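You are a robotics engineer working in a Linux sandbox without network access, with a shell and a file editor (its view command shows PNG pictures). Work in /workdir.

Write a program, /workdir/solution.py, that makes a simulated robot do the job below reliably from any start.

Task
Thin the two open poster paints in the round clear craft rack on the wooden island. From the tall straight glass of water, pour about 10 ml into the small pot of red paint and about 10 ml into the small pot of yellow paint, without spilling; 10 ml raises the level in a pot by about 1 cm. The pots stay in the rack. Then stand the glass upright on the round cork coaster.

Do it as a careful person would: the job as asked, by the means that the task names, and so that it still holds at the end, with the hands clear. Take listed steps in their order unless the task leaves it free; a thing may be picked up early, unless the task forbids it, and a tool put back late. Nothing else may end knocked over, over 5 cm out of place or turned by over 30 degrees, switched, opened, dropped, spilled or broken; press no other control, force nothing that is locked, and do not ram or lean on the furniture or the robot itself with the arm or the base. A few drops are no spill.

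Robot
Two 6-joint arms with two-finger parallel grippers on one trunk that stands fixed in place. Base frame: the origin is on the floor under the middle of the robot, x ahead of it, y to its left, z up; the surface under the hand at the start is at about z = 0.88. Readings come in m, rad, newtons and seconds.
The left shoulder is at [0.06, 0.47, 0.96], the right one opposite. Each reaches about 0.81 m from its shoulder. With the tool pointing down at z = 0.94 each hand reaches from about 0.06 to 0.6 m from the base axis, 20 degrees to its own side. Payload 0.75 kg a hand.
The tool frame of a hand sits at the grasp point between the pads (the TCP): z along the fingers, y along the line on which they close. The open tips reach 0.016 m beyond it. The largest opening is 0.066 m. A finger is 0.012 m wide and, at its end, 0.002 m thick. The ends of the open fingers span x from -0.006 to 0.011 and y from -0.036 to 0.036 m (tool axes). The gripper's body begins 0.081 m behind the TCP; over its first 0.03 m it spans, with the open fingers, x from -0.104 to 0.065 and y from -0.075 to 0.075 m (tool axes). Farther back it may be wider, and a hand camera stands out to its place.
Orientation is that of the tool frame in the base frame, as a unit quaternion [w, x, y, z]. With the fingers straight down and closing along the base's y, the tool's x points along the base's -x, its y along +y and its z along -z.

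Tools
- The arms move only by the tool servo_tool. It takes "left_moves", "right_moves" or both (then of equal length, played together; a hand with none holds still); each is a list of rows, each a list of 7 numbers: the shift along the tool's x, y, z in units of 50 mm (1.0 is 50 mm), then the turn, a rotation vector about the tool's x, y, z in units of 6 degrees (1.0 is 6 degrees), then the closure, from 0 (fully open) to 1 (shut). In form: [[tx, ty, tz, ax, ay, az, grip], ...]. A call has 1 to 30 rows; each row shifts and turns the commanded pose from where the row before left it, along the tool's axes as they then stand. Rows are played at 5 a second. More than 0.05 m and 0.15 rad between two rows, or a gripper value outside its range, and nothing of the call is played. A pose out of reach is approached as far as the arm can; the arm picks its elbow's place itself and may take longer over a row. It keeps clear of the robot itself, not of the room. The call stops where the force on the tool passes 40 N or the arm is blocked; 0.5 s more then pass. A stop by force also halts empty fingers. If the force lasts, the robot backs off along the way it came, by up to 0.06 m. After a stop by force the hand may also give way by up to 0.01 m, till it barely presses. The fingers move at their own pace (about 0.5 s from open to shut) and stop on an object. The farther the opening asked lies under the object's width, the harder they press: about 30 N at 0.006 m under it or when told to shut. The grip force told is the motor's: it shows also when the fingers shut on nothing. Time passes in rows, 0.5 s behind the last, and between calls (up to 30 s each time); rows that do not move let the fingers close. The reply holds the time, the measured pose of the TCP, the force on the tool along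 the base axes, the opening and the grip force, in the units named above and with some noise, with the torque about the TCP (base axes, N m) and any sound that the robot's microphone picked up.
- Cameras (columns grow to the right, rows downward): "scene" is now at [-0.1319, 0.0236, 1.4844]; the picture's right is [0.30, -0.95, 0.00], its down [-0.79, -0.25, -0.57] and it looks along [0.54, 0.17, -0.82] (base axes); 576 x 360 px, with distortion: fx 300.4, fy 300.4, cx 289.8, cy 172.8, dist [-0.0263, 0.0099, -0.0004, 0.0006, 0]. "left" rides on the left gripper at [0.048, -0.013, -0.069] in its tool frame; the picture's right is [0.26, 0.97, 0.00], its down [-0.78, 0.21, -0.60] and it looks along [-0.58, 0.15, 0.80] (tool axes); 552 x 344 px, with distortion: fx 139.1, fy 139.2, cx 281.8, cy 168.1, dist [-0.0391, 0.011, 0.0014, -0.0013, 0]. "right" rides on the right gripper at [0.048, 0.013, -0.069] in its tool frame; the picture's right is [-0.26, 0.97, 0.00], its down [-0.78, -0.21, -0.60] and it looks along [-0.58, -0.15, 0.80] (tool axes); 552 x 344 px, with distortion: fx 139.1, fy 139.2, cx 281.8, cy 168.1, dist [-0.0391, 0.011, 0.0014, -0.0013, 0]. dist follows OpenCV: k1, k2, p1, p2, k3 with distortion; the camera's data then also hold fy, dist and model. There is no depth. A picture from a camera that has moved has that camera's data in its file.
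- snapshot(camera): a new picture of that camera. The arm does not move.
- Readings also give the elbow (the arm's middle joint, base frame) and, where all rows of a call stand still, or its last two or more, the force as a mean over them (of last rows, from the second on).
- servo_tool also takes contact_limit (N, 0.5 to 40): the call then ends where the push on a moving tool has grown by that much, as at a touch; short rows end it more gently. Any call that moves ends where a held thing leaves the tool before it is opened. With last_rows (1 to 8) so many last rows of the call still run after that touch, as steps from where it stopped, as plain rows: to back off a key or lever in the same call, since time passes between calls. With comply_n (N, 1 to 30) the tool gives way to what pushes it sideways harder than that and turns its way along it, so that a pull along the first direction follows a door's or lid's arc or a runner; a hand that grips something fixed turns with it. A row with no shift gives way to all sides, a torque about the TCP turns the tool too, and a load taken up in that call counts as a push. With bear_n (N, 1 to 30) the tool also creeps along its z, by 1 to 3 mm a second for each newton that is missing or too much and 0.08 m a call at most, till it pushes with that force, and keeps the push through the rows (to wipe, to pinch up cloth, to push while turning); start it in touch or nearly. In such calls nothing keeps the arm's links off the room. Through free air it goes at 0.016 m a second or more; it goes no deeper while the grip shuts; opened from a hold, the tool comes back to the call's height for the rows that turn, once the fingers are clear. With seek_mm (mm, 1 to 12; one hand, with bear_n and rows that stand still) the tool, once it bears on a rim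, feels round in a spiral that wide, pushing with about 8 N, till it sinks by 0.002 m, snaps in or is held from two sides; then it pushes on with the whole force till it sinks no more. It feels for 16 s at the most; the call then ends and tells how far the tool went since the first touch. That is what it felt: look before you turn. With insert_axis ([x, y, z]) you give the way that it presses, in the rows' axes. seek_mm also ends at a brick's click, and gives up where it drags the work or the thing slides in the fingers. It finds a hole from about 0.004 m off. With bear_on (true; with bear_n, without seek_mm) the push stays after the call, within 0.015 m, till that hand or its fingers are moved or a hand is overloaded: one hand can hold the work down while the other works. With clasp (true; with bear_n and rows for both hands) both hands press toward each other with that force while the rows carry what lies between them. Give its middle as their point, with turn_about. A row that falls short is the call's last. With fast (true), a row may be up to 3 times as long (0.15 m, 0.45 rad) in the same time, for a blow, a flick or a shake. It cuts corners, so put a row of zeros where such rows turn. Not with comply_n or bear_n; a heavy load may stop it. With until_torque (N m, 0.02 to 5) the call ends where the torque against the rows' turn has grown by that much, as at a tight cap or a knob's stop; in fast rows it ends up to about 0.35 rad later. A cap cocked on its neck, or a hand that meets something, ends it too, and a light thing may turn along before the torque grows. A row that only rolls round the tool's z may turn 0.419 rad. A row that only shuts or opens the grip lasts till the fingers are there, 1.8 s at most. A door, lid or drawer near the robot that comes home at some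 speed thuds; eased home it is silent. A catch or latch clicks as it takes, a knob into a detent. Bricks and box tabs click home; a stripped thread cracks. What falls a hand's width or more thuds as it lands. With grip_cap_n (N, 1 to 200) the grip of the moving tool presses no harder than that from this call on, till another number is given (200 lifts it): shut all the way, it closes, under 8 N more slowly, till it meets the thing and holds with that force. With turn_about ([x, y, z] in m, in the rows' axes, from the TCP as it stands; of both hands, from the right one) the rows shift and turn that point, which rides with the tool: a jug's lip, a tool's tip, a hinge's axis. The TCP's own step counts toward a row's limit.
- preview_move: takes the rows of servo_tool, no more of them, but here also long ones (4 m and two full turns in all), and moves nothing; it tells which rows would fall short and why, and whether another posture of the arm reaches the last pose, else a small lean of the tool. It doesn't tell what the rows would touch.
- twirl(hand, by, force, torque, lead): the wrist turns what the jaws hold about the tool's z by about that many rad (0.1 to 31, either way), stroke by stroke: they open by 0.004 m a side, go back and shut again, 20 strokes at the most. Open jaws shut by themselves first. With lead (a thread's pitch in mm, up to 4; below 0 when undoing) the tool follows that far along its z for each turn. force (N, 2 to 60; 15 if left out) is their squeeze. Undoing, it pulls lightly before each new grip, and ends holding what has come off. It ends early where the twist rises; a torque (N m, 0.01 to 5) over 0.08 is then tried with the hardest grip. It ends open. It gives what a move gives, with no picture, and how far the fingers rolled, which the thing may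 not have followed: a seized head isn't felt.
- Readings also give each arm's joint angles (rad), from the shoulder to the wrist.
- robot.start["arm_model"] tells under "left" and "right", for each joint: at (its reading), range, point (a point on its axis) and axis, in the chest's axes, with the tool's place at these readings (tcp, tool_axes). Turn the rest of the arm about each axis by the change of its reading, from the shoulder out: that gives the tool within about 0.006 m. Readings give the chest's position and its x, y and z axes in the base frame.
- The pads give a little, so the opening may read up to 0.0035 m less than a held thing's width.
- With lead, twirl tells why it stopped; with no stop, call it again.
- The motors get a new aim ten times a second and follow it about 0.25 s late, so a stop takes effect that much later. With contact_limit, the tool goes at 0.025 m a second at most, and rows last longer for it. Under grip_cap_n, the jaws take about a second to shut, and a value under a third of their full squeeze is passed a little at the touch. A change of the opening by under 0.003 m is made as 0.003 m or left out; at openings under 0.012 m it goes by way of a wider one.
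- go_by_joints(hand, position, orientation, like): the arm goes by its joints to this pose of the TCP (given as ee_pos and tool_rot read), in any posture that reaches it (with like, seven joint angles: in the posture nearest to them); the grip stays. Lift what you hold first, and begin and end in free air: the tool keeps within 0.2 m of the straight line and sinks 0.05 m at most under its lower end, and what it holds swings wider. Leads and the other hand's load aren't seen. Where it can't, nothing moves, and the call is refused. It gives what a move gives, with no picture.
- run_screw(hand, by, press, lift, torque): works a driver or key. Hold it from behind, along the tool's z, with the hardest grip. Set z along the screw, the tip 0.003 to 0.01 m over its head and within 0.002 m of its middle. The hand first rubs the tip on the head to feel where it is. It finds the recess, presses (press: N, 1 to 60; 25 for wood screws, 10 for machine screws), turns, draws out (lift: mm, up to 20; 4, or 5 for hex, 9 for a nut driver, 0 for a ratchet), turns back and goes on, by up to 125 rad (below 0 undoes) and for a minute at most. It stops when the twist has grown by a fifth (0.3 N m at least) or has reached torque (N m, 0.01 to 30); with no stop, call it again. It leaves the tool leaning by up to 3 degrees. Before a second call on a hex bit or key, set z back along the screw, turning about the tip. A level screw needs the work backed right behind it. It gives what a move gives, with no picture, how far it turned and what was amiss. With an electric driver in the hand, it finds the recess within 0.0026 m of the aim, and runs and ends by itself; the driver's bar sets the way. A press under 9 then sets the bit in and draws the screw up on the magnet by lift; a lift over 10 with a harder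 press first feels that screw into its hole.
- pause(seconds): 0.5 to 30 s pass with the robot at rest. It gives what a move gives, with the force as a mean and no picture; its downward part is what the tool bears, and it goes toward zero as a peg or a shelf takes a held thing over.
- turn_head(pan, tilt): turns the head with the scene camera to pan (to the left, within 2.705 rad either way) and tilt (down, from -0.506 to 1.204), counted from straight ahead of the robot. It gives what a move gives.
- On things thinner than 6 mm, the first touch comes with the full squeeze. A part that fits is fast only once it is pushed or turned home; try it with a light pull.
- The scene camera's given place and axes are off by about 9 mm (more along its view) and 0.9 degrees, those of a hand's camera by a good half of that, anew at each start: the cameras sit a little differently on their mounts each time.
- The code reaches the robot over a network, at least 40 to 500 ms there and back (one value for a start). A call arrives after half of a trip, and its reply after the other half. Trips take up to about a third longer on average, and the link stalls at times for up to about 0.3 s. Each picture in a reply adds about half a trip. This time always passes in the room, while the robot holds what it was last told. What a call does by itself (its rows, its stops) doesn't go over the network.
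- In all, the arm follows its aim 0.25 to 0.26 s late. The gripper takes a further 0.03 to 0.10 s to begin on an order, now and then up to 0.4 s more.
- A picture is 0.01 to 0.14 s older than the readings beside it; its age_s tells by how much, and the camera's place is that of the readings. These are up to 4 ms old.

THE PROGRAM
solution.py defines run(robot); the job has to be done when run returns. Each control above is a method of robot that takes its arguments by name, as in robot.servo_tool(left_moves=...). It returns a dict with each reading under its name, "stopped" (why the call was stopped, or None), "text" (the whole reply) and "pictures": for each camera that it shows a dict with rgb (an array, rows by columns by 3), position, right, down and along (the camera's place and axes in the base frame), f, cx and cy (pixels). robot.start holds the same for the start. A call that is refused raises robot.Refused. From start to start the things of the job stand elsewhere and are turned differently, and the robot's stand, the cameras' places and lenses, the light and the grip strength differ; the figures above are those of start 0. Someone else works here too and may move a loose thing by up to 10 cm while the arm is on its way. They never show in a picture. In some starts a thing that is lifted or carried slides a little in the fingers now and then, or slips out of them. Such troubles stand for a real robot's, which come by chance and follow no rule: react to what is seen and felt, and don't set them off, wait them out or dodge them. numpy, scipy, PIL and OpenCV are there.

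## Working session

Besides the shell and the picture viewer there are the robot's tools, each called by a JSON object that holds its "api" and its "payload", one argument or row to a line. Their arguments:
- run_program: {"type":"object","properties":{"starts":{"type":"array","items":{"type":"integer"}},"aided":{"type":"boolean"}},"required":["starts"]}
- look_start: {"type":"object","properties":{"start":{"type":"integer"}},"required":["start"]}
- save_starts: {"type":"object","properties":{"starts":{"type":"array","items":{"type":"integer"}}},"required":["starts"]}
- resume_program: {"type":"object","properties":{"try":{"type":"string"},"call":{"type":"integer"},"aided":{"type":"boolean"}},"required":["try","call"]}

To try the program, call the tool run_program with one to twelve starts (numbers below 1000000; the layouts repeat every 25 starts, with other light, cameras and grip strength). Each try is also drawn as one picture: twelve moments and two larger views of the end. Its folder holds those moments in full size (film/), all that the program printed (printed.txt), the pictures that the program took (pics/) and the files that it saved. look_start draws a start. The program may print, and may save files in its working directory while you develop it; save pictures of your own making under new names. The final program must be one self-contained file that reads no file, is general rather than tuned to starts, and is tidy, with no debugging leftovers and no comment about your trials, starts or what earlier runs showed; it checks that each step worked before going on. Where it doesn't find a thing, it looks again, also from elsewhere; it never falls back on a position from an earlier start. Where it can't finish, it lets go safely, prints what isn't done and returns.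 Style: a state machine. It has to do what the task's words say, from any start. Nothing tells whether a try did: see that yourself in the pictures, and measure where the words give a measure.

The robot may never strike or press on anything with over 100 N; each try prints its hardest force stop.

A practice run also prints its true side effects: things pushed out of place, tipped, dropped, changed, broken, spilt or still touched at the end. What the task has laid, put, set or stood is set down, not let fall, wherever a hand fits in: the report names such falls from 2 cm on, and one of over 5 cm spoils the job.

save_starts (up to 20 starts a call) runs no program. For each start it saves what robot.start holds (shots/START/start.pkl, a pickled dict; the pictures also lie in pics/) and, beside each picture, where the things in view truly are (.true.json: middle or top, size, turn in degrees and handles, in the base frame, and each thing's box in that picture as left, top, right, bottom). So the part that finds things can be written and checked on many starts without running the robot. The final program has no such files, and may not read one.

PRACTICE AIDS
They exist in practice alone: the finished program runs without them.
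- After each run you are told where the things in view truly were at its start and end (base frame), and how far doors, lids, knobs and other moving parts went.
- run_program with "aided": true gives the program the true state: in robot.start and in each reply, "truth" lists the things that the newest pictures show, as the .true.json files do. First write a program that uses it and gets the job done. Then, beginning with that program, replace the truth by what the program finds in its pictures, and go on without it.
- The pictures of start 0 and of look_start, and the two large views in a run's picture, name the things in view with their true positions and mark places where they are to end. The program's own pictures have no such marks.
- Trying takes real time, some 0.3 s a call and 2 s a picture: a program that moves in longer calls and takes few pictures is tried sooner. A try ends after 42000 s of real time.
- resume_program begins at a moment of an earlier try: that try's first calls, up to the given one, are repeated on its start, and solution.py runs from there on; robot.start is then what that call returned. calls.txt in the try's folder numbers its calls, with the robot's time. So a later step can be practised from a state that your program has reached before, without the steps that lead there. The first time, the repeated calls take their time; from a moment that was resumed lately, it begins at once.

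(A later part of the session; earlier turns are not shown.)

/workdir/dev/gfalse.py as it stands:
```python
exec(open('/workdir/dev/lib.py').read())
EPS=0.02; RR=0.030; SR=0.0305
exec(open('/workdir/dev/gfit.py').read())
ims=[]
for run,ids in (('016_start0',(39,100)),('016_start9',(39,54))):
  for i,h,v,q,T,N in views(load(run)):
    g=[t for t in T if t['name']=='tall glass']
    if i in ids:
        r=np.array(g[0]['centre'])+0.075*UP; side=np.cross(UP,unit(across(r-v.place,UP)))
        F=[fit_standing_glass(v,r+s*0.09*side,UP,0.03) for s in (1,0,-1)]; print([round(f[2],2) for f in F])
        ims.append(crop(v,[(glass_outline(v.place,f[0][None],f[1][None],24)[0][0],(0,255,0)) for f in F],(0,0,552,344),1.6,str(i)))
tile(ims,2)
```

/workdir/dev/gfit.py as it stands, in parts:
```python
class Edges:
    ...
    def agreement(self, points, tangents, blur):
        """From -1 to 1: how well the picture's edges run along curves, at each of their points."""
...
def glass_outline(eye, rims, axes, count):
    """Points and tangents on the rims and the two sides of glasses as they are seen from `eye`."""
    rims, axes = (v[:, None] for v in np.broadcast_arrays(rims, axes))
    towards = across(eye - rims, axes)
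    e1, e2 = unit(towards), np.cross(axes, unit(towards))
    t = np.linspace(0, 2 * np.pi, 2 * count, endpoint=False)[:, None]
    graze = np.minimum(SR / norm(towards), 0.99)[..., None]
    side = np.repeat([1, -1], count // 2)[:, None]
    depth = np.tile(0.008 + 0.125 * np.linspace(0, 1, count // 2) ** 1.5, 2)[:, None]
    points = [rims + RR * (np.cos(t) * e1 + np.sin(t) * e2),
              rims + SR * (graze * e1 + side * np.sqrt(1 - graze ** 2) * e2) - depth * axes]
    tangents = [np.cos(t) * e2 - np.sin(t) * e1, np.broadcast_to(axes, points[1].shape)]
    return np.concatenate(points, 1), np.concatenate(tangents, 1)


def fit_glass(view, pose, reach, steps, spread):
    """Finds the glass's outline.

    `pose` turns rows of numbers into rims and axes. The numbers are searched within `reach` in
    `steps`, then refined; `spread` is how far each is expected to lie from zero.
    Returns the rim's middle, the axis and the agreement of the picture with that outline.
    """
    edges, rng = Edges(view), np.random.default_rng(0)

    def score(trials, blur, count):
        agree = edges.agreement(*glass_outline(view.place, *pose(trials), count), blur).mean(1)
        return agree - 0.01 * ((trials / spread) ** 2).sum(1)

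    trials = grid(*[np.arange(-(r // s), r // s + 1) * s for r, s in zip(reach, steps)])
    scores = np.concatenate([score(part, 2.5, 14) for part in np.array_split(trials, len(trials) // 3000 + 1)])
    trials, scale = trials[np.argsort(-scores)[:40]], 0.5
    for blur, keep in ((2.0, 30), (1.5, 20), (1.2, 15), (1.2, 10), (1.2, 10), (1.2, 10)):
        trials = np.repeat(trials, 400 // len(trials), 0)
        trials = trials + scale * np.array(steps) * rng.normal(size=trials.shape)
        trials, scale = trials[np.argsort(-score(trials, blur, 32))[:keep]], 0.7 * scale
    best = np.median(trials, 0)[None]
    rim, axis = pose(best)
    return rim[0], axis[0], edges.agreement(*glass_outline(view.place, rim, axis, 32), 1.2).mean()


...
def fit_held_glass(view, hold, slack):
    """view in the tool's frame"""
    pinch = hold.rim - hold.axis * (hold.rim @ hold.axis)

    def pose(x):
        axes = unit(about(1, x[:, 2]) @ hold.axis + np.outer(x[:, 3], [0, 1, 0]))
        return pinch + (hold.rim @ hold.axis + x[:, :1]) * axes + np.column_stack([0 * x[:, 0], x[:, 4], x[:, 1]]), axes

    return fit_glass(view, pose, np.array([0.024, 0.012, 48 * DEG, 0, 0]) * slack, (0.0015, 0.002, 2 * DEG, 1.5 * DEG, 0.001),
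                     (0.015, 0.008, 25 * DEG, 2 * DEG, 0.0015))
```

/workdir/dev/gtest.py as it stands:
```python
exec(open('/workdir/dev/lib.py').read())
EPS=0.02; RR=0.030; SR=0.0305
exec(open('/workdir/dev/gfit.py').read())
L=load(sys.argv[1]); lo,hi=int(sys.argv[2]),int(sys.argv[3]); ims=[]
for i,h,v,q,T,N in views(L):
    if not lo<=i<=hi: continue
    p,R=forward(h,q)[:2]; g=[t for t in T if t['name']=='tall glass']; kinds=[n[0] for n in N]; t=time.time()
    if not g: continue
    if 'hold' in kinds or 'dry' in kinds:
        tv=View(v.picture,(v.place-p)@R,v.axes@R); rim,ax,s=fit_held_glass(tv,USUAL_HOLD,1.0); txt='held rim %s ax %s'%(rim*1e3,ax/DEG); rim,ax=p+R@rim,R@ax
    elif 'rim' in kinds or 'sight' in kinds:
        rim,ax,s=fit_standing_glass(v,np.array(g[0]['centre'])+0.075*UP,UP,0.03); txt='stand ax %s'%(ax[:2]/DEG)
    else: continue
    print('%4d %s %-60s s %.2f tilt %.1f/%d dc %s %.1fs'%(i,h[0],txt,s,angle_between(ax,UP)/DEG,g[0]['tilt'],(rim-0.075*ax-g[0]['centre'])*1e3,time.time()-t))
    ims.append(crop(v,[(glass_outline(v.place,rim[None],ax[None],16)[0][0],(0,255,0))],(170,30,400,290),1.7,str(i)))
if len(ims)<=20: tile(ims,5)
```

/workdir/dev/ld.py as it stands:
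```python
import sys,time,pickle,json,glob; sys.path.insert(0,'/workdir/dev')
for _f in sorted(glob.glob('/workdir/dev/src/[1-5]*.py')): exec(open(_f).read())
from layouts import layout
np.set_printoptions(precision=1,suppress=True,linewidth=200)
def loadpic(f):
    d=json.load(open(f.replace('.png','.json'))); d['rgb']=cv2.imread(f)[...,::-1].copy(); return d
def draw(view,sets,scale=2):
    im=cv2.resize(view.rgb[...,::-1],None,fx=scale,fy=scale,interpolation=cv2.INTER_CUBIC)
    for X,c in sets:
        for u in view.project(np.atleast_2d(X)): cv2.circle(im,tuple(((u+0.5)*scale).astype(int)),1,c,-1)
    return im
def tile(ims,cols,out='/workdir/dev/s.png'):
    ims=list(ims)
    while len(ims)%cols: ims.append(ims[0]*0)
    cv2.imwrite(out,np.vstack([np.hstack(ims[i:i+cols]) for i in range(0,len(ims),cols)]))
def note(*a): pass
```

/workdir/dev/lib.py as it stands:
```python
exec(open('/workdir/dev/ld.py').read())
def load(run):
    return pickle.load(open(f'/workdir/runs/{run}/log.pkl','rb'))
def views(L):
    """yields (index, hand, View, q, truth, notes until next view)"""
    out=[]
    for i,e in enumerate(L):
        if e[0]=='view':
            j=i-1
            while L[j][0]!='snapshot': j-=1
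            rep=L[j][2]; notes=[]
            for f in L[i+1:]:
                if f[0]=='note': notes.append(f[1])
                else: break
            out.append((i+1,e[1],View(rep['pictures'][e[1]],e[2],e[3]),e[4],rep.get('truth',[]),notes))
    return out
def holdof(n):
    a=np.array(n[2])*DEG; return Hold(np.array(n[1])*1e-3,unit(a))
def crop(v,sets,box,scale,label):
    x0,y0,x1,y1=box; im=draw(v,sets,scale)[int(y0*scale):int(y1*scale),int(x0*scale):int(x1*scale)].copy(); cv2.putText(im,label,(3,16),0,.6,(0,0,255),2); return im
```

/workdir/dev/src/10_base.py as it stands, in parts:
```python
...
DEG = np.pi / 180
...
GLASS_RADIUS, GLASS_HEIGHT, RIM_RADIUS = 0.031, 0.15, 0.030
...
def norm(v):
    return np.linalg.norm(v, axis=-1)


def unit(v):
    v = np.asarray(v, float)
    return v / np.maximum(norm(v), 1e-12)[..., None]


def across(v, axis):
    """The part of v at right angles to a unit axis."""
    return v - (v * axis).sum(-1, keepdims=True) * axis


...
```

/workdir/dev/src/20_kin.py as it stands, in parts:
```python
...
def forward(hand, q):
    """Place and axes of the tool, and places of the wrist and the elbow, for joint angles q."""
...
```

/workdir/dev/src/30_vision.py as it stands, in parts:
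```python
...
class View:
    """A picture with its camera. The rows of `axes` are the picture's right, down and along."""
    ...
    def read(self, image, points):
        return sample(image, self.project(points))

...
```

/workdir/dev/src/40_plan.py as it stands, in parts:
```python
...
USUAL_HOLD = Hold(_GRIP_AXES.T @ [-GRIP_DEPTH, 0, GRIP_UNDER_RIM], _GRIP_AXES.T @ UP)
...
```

View /workdir/dev/s.png

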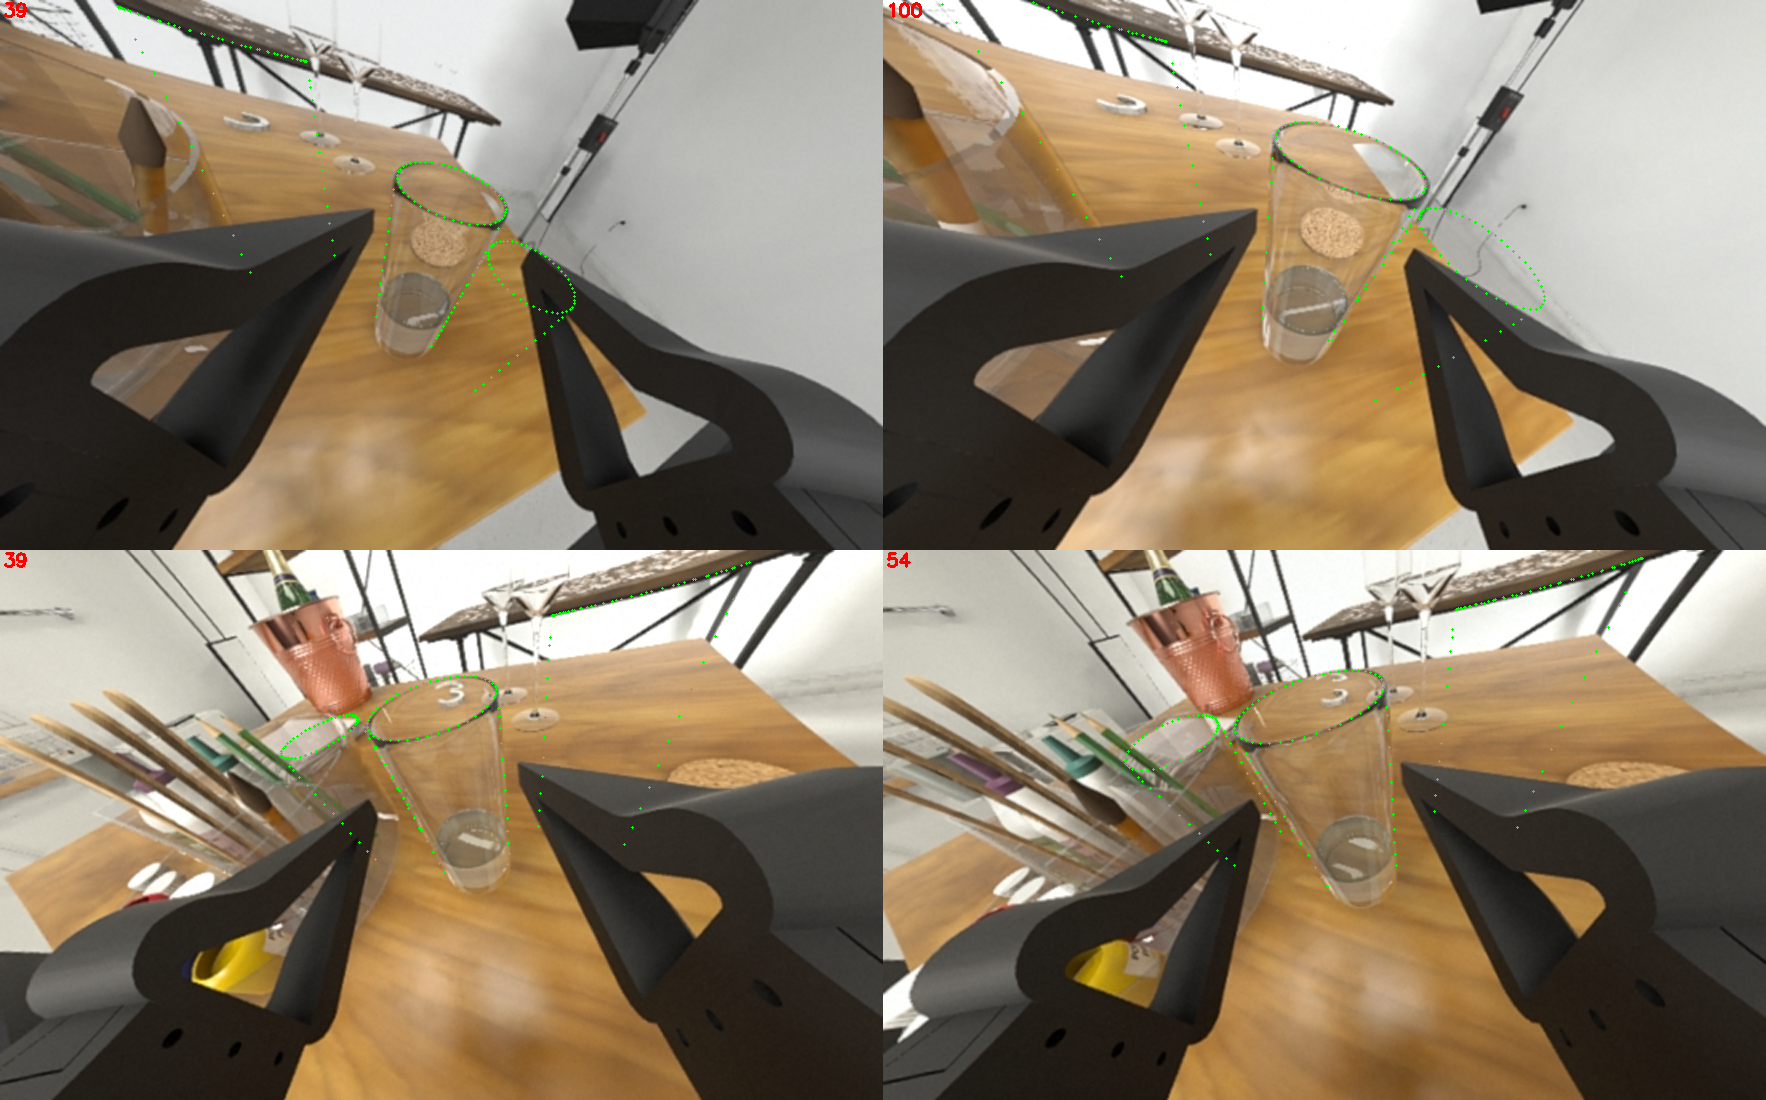

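```bash
cd /workdir; python - <<'EOF'
s=open('dev/gfit.py').read()
s=s.replace('''    def score(trials, blur, count):
        agree = edges.agreement(*glass_outline(view.place, *pose(trials), count), blur).mean(1)
        return agree - 0.01 * ((trials / spread) ** 2).sum(1)
''','''    def agreement(rims, axes, blur, count):
        """A rim seen edge-on is a mere line, and from within the glass's width its sides do not show."""
        agree, sight = edges.agreement(*glass_outline(view.place, rims, axes, count), blur), view.place - rims
        rim = agree[:, :2 * count].mean(1) * np.clip((unit(sight) * axes).sum(1) / 0.14, 0, 1)
        share = 0.35 * np.clip(2 * norm(across(sight, axes)) / GLASS_RADIUS - 2.2, 0, 1)
        return (1 - share) * rim + share * agree[:, 2 * count:].mean(1)

    def score(trials, blur, count):
        return agreement(*pose(trials), blur, count) - 0.01 * ((trials / spread) ** 2).sum(1)
''').replace("edges.agreement(*glass_outline(view.place, rim, axis, 32), 1.2).mean()","agreement(rim, axis, 1.2, 32)[0]")
s=s.replace("(0.015, 0.008, 25 * DEG, 2 * DEG, 0.0015)","(0.015, 0.005, 30 * DEG, 2 * DEG, 0.0015)")
open('dev/gfit.py','w').write(s)
EOF
python dev/gfalse.py; python dev/gtest.py 016_start9 130 230 | cut -c1-120; python dev/gtest.py 016_start0 130 370 | cut -c1-120|sed -n '1~2p'; python dev/gtest.py 016_start9 125 180 >/dev/null
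```

```text
[np.float64(0.44), np.float64(0.64), np.float64(0.27)]
[np.float64(0.31), np.float64(0.67), np.float64(0.27)]
[np.float64(0.35), np.float64(0.62), np.float64(0.38)]
[np.float64(0.36), np.float64(0.58), np.float64(0.37)]
 132 r held rim [34.6 -0.3 -9.9] ax [ 55.8  -0.2 -13.2]             s 0.76 tilt 65.1/66 dc [-0.2  1.1 -0.8] 0.4s
 149 r held rim [ 13.4  -1.  -30.8] ax [ 31.2  -0.6 -48.1]          s 0.86 tilt 56.7/57 dc [3.5 6.  1.7] 0.3s
 156 r held rim [ 14.2  -2.1 -28.6] ax [ 34.6  -0.6 -45.7]          s 0.88 tilt 55.5/57 dc [ 0.6  4.7 -0.8] 0.3s
 163 r held rim [ 14.1  -1.9 -28.5] ax [ 34.5  -0.  -45.7]          s 0.86 tilt 69.0/71 dc [-0.6  3.1 -2.3] 0.4s
 170 r held rim [ 13.   -0.9 -31. ] ax [ 29.3  -0.8 -49.2]          s 0.84 tilt 68.1/70 dc [3.7 8.4 0.7] 0.4s
 177 r held rim [ 16.2  -1.6 -29.2] ax [ 34.6  -0.9 -45.7]          s 0.83 tilt 72.5/74 dc [ 0.3  6.3 -0.7] 0.4s
 195 r held rim [ 15.3  -2.5 -29.1] ax [ 35.5  -0.9 -45. ]          s 0.73 tilt 47.6/47 dc [-0.9  6.5  2.9] 0.4s
 206 r held rim [ 16.3  -1.8 -29.1] ax [ 36.1  -1.  -44.4]          s 0.82 tilt 66.4/68 dc [-2.5  4.   0.7] 0.4s
 213 r held rim [ 15.9  -1.7 -29.2] ax [ 35.1  -0.9 -45.3]          s 0.85 tilt 77.5/78 dc [-0.3  4.3  0.3] 0.4s
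 225 r held rim [ 15.8  -1.7 -29.2] ax [ 35.   -0.4 -45.3]          s 0.83 tilt 81.1/82 dc [-0.9  4.3 -0.6] 0.4s
 132 l held rim [34.8  0.2 -6.6] ax [ 55.7   1.6 -13.3]             s 0.79 tilt 4.8/3 dc [-14.6 -12.5   0.1] 0.4s
 155 l held rim [ 27.7  -0.5 -10.5] ax [ 53.3   0.5 -21. ]          s 0.70 tilt 60.9/60 dc [-18.4   1.5  -2.1] 0.4s
 169 l held rim [26.5  0.3 -8.8] ax [ 52.3  -0.5 -23.5]             s 0.71 tilt 64.1/63 dc [-20.7  -2.6  -1.7] 0.4s
 182 l held rim [ 26.2   0.1 -11. ] ax [ 51.7   0.1 -24.7]          s 0.69 tilt 63.1/63 dc [-19.   -2.3  -1.1] 0.4s
 227 l stand ax [-2.9 -0.5]                                         s 0.71 tilt 2.9/0 dc [-11.7 -15.6   1.4] 0.3s
 258 r stand ax [ 1.9 -0.4]                                         s 0.62 tilt 1.9/0 dc [-8.8 -1.9  4.1] 0.1s
 271 r stand ax [-1.5  3.2]                                         s 0.56 tilt 3.5/6 dc [-2.7  0.1  4.4] 0.4s
 281 r stand ax [ 2.8 -1.6]                                         s 0.63 tilt 3.3/0 dc [-0.8 -1.   5.2] 0.5s
 291 r stand ax [ 2.5 -2. ]                                         s 0.69 tilt 3.2/0 dc [-1.9  0.1  3.7] 0.8s
 324 r stand ax [ 1. -0.]                                           s 0.61 tilt 1.0/0 dc [-7.3 -2.3  4.2] 0.1s
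 337 r stand ax [ 2.1 -2.1]                                         s 0.58 tilt 3.0/0 dc [ 0.1 -2.5  5.8] 0.3s
 347 r stand ax [ 2.6 -2.5]                                         s 0.58 tilt 3.6/0 dc [-1.6 -0.1  5.1] 0.3s
 359 r stand ax [ 2.3 -1.8]                                         s 0.68 tilt 2.9/0 dc [-1.   0.2  4.3] 0.8s
 369 r held rim [32.1 -1.1  2.7] ax [ 55.4  -1.2 -14.7]             s 0.66 tilt 3.3/2 dc [-1.9 -0.3  3. ] 0.4s
```

```bash
cd /workdir; python - <<'EOF'
s=open('dev/gfit.py').read()
s=s.replace('''    points = [rims + RR * (np.cos(t) * e1 + np.sin(t) * e2),
''','''    middle, along = rims + RR * (np.cos(t) * e1 + np.sin(t) * e2), np.cos(t) * e2 - np.sin(t) * e1
    points = [middle + HW * np.tile([1, -1], count)[:, None] * unit(np.cross(along, middle - eye)),
''').replace("[np.cos(t) * e2 - np.sin(t) * e1, np.broad","[along, np.broad")
open('dev/gfit.py','w').write(s)
for f in ('dev/gtest.py','dev/gfalse.py'):
    t=open(f).read().replace("RR=0.030;","HW=0.0009; RR=0.030;"); open(f,'w').write(t)
EOF
cat > dev/gtune.py <<'EOF'
exec(open('/workdir/dev/lib.py').read())
exec(open('/workdir/dev/gfit.py').read())
G=[]
for run,lo,hi in (('016_start0',147,185),('016_start0',364,412),('016_start0',417,590),('016_start9',60,135),('015_start9',60,140)):
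    G.append([(View(v.picture,(v.place-forward(h,q)[0])@forward(h,q)[1],v.axes@forward(h,q)[1])) for i,h,v,q,T,N in views(load(run)) if lo<=i<=hi and N and N[0][0]=='hold'][:24])
G[2]=G[2][::3]
np.set_printoptions(precision=2)
for EPS,HW,RR,SR in ((.02,0,.03,.0305),(.02,.0006,.03,.0305),(.02,.0009,.03,.0305),(.02,.0012,.03,.0305),(.02,.0009,.03,.031),(.02,.0009,.03,.030),(.012,.0009,.03,.0305),(.035,.0009,.03,.0305)):
    sd=[];sc=[];m=[]
    for g in G:
        F=[fit_held_glass(v,USUAL_HOLD,0.4) for v in g]; X=np.array([np.r_[f[0]*1e3,f[1][1:]/DEG] for f in F]); sd.append(X.std(0)); sc+=[f[2] for f in F]; m.append(X.mean(0))
    print(EPS,HW,RR,SR,'sd',np.mean(sd,0),'score %.3f min %.2f'%(np.mean(sc),min(sc)),'mean',np.mean(m,0))
EOF
python dev/gtune.py
```

```text
0.02 0 0.03 0.0305 sd [0.4  0.4  0.55 0.35 0.79] score 0.617 min 0.38 mean [ 32.15  -0.62  -7.43  -0.15 -15.19]
0.02 0.0006 0.03 0.0305 sd [0.33 0.35 0.53 0.42 0.63] score 0.596 min 0.36 mean [ 32.09  -0.24  -7.22   0.25 -15.08]
0.02 0.0009 0.03 0.0305 sd [0.26 0.3  0.51 0.43 0.54] score 0.564 min 0.36 mean [ 32.03  -0.18  -7.1    0.41 -15.09]
0.02 0.0012 0.03 0.0305 sd [0.36 0.32 0.62 0.45 0.87] score 0.515 min 0.31 mean [ 31.68  -0.1   -7.05   0.4  -15.49]
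0.02 0.0009 0.03 0.031 sd [0.26 0.34 0.63 0.38 0.71] score 0.546 min 0.31 mean [ 31.99  -0.39  -7.27   0.47 -15.24]
0.02 0.0009 0.03 0.03 sd [0.24 0.32 0.57 0.39 0.55] score 0.572 min 0.36 mean [ 32.    -0.05  -7.1    0.34 -15.05]
0.012 0.0009 0.03 0.0305 sd [0.35 0.35 0.67 0.43 0.67] score 0.596 min 0.38 mean [ 32.01  -0.22  -7.2    0.38 -15.16]
0.035 0.0009 0.03 0.0305 sd [0.25 0.25 0.46 0.38 0.59] score 0.500 min 0.31 mean [ 32.03  -0.17  -7.18   0.43 -15.08]
```

```bash
cd /workdir; sed -i 's/EPS=0.02; HW=0.0009; RR=0.030; SR=0.0305/EPS=0.025; HW=0.0008; RR=0.030; SR=0.0302/' dev/gtest.py dev/gfalse.py; python dev/gtest.py 015_start9 20 145 | cut -c1-120;  python dev/gfalse.py;python dev/gtest.py 015_start9 20 145 >/dev/null
```

```text
  24 r stand ax [-1.5 -1.2]                                         s 0.67 tilt 2.0/0 dc [1.  2.5 6.4] 0.1s
  34 r stand ax [-0.7 -0.5]                                         s 0.51 tilt 0.8/0 dc [-5.7  5.1  0. ] 0.3s
  39 r stand ax [-0.7 -0.5]                                         s 0.54 tilt 0.9/0 dc [-5.2  5.5 -0.2] 0.4s
  44 r stand ax [-0.3 -0.2]                                         s 0.52 tilt 0.3/0 dc [-5.3  4.5 -0.5] 0.5s
  49 r stand ax [-0.7 -0.4]                                         s 0.55 tilt 0.8/0 dc [-4.9  5.  -0.3] 0.4s
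  54 r stand ax [-0.6 -0.6]                                         s 0.57 tilt 0.8/0 dc [-4.6  5.  -0.5] 0.4s
  61 r stand ax [-1.  -0.9]                                         s 0.61 tilt 1.3/0 dc [-2.9  5.1 -1.6] 1.6s
  66 r held rim [ 33.7   0.6 -10.4] ax [ 55.9   0.5 -12.6]          s 0.61 tilt 0.8/0 dc [-3.   3.8 -0.8] 0.4s
  71 r held rim [ 33.5   0.5 -10.5] ax [ 55.8   0.8 -13.1]          s 0.62 tilt 0.6/2 dc [-3.7  4.6 -1.4] 0.4s
  76 r held rim [ 33.3   0.7 -10.3] ax [ 55.8   1.2 -12.9]          s 0.62 tilt 0.8/2 dc [-2.6  4.9 -1. ] 0.4s
  89 r held rim [ 33.5   0.7 -10.3] ax [ 55.9   0.9 -12.7]          s 0.72 tilt 56.0/57 dc [ 0.7  2.3 -0.7] 0.4s
  97 r held rim [ 33.5   0.7 -10.4] ax [ 55.8   0.8 -12.8]          s 0.73 tilt 55.8/57 dc [-0.1  2.1 -1.2] 0.4s
 106 r held rim [ 33.4   0.4 -10.8] ax [ 55.6   0.4 -14. ]          s 0.71 tilt 56.3/58 dc [ 1.1  3.3 -0.8] 0.4s
 114 r held rim [ 33.3   0.4 -10.9] ax [ 55.5   0.3 -14.1]          s 0.72 tilt 56.1/58 dc [ 1.3  2.5 -1. ] 0.4s
 123 r held rim [ 33.   -0.1 -11. ] ax [ 55.5   0.2 -14.1]          s 0.64 tilt 54.9/56 dc [-0.4  3.   1.3] 0.4s
 139 r held rim [ 33.2   0.4 -11.2] ax [ 55.5   0.4 -14.2]          s 0.65 tilt 53.5/54 dc [-2.   2.2  1.6] 0.4s
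[np.float64(0.4), np.float64(0.58), np.float64(0.23)]
[np.float64(0.27), np.float64(0.59), np.float64(0.22)]
[np.float64(0.31), np.float64(0.56), np.float64(0.37)]
[np.float64(0.31), np.float64(0.52), np.float64(0.33)]
```

View /workdir/dev/s.png

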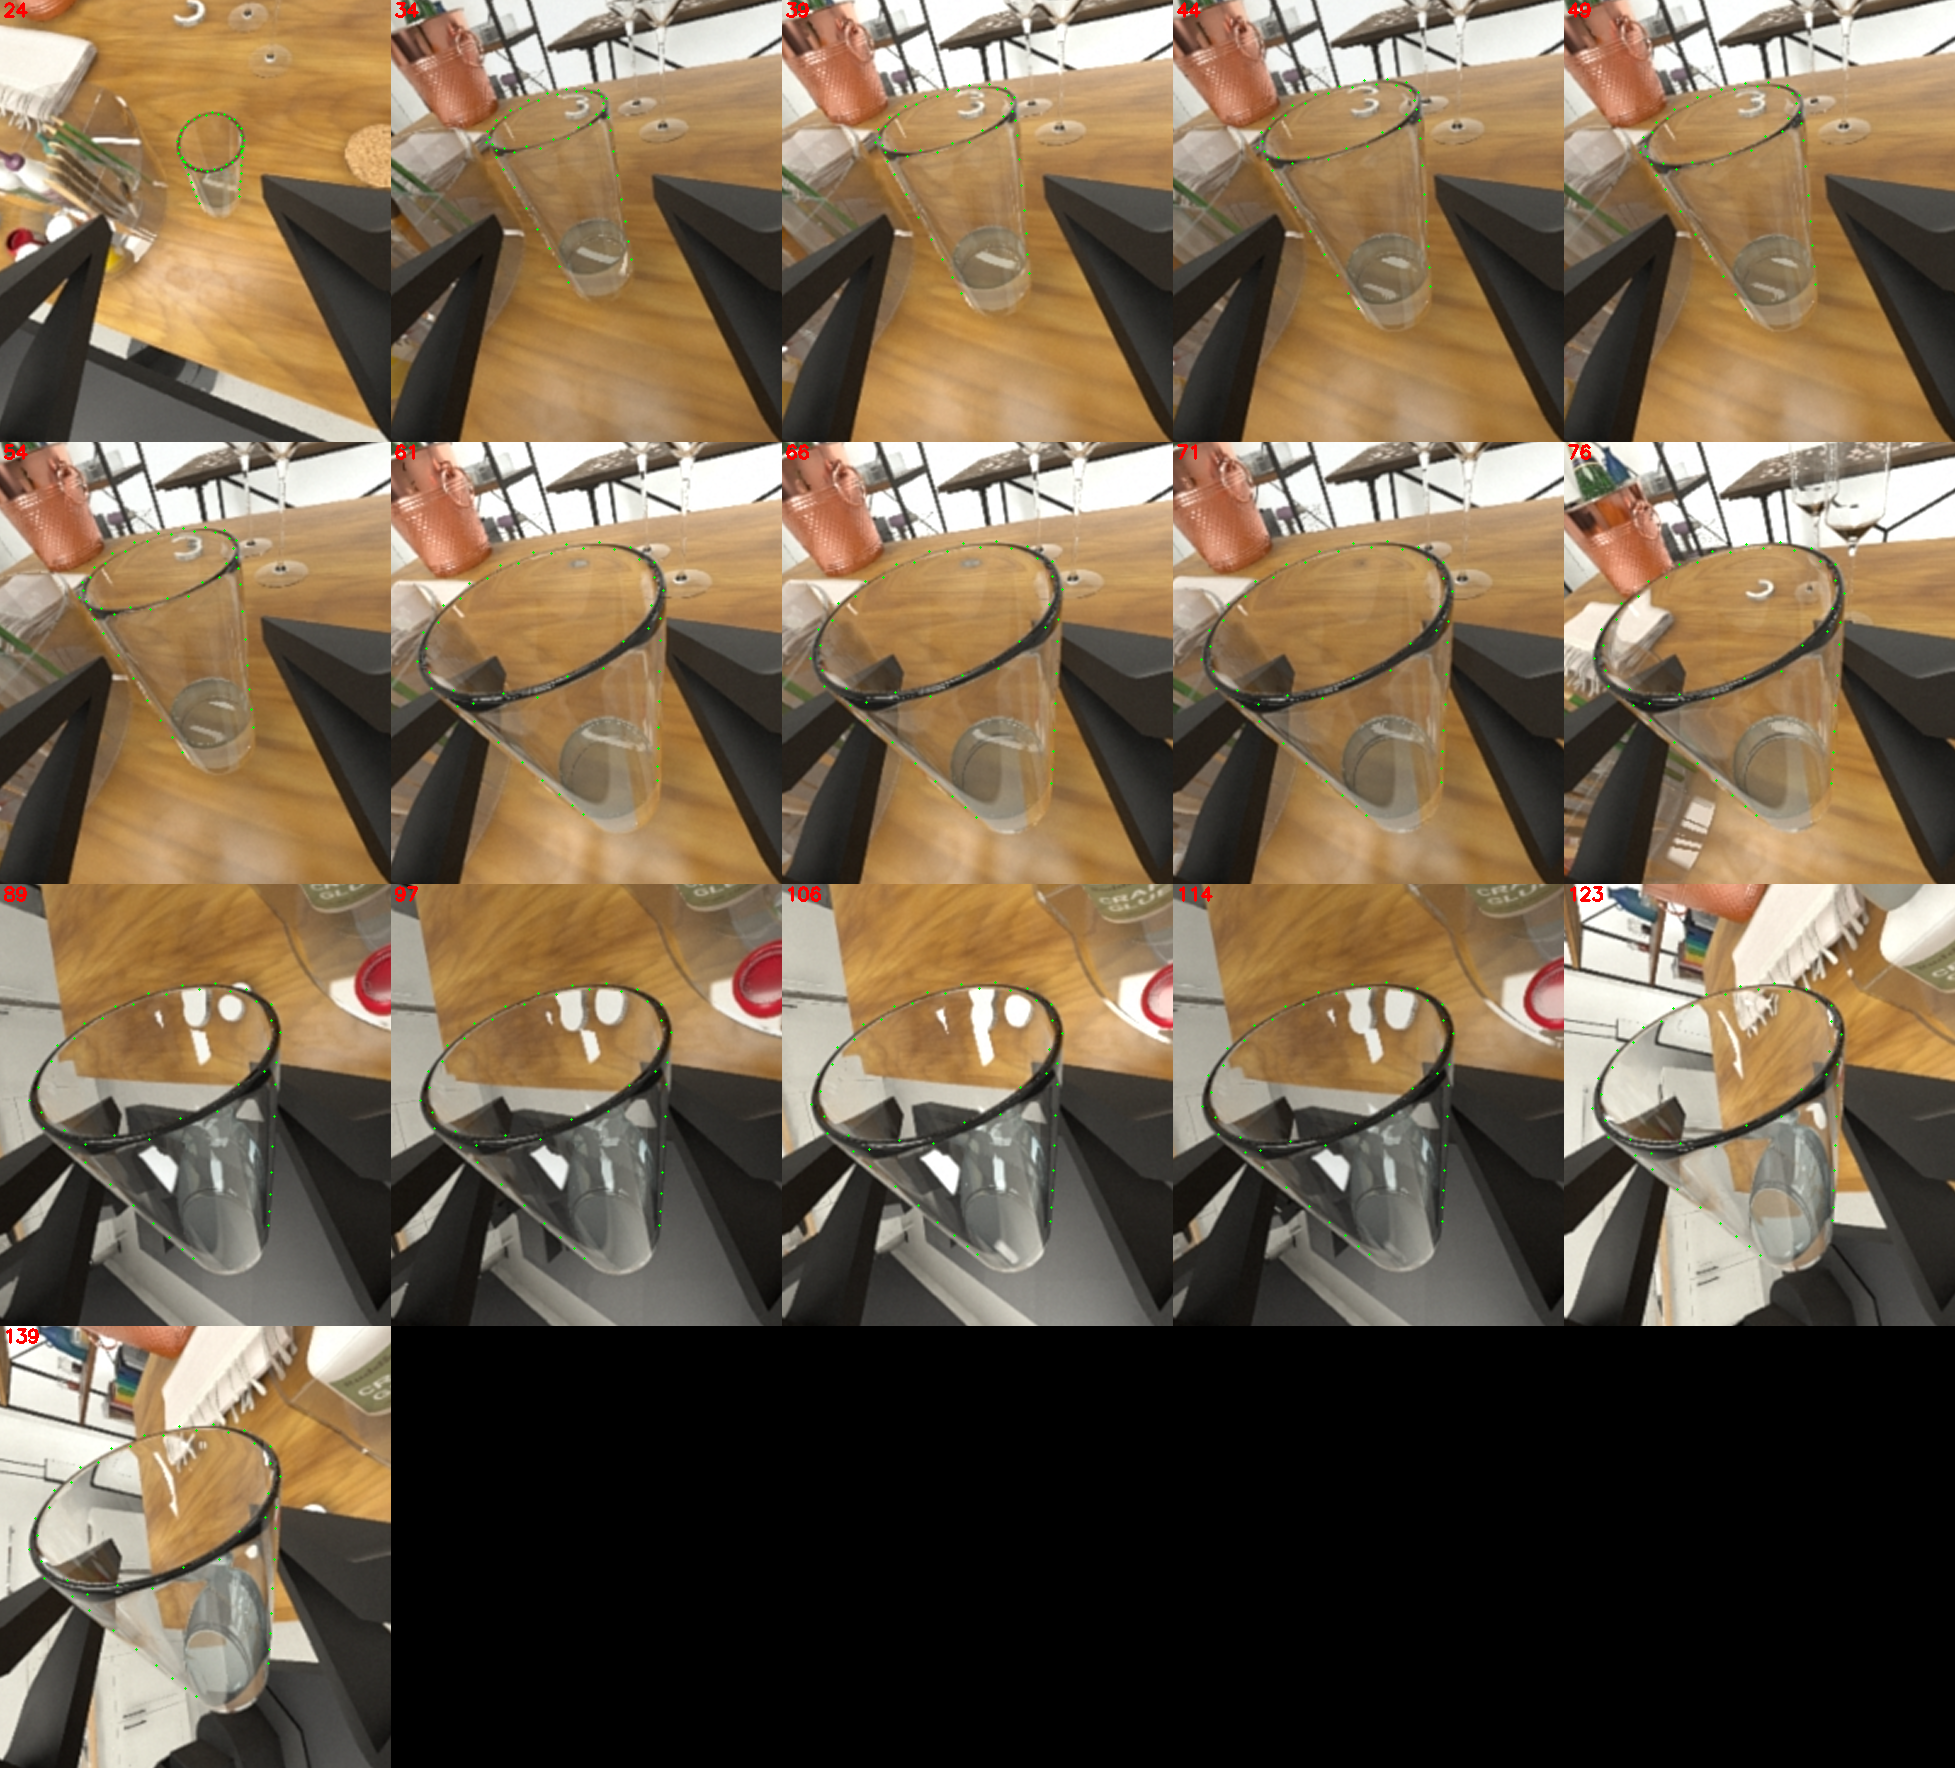

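```bash
cd /workdir; grep -E "#(13[0-9]|14[0-9]|19[0-9]) " runs/016_start0/say.txt | cut -c1-400; python - <<'EOF'
exec(open('/workdir/dev/lib.py').read())
L=load('016_start0')
for i in (137,139,141,143):
    r=np.array(L[i][1]['left_moves']); print(len(r),'t',L[i][2]['t'],'max shift',norm(r[:,:3]).max()*50,'turn',norm(r[:,3:6]).max()*6)
EOF
```

```text
  94.0   96 #130 play left 13 [ 1.285  0.506  1.337 -1.506  0.829 -1.468] [ 0.969 48.777  6.962 13.53   5.724 -8.842] 0.061 None
  94.0   97 #133 hold [34.373  0.451 -6.561] [ 55.335   1.103 -14.821] 0.558
  94.0   97 #134 STATE choose
  94.0   97 #135 STATE aim
  94.0   98 #136 way -12.0 -65.0 0.017 -1.0 10.89
  94.0   98 #137 route left [ 1.285  0.506  1.337 -1.506  0.829 -1.468] [array([ 1.273,  0.395,  1.375, -1.756,  0.603, -1.339]), array([ 0.619, -0.286,  1.924, -1.915, -1.414, -1.013]), array([ 0.196, -0.344,  2.148, -2.076, -1.633, -0.835])]
  97.2  102 #139 play left 7 [ 1.269  0.394  1.368 -1.754  0.607 -1.333] [  3.513  48.083  -9.983  23.155   9.451 -12.516] 0.061 None
 103.9  112 #141 play left 30 [ 0.663 -0.267  1.895 -1.93  -1.271 -1.035] [ -0.928  16.619   1.956  -3.479   3.175 -11.18 ] 0.061 None
 105.8  114 #143 play left 6 [ 0.614 -0.323  1.939 -1.941 -1.414 -1.014] [ -1.803  10.982   4.751  -2.53    9.912 -13.914] 0.061 None
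 108.6  122 #145 play left 11 [ 0.187 -0.344  2.145 -2.07  -1.649 -0.845] [-10.848  10.556   2.125   3.804  -6.383 -23.979] 0.061 None
 108.6  123 #148 hold [31.629  1.017 -4.969] [ 54.814   5.445 -15.765] 0.133
 108.6  123 #149 hold [25.535 -0.    -9.811] [ 53.334  -0.316 -20.933] 0.271
 122.9  149 #190 relay [ 0.379 -0.053  0.875] 0.024 33
 122.9  149 #191 route left [ 0.208 -0.347  2.173 -2.128 -1.578 -0.77 ] [array([ 0.391, -0.361,  2.212, -2.178, -1.521, -0.895]), array([ 0.78 , -0.265,  1.81 , -1.715, -0.703, -1.021]), array([ 1.242,  0.405,  1.273, -1.089,  0.835, -1.806])]
 125.0  153 #193 play left 5 [ 0.389 -0.368  2.206 -2.175 -1.517 -0.888] [-9.999  5.381  1.874  1.632 -3.39  -5.198] 0.061 None
 129.7  160 #195 play left 20 [ 0.789 -0.253  1.817 -1.714 -0.696 -1.026] [-0.56  -8.918 19.038 -5.075  3.261 -9.99 ] 0.061 None
 136.2  170 #197 play left 29 [ 1.243  0.412  1.262 -1.072  0.841 -1.801] [-0.041 -2.149  7.636 11.855  9.164 -5.238] 0.061 None
7 t 97.2 max shift 17.362925729151403 turn 3.6637464823283525
30 t 103.9 max shift 15.882795185378749 turn 3.324297099851308
6 t 105.8 max shift 10.482825206730631 turn 1.7712589971768253
11 t 108.6 max shift 18.64864534187459 turn 4.173722677814073
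```

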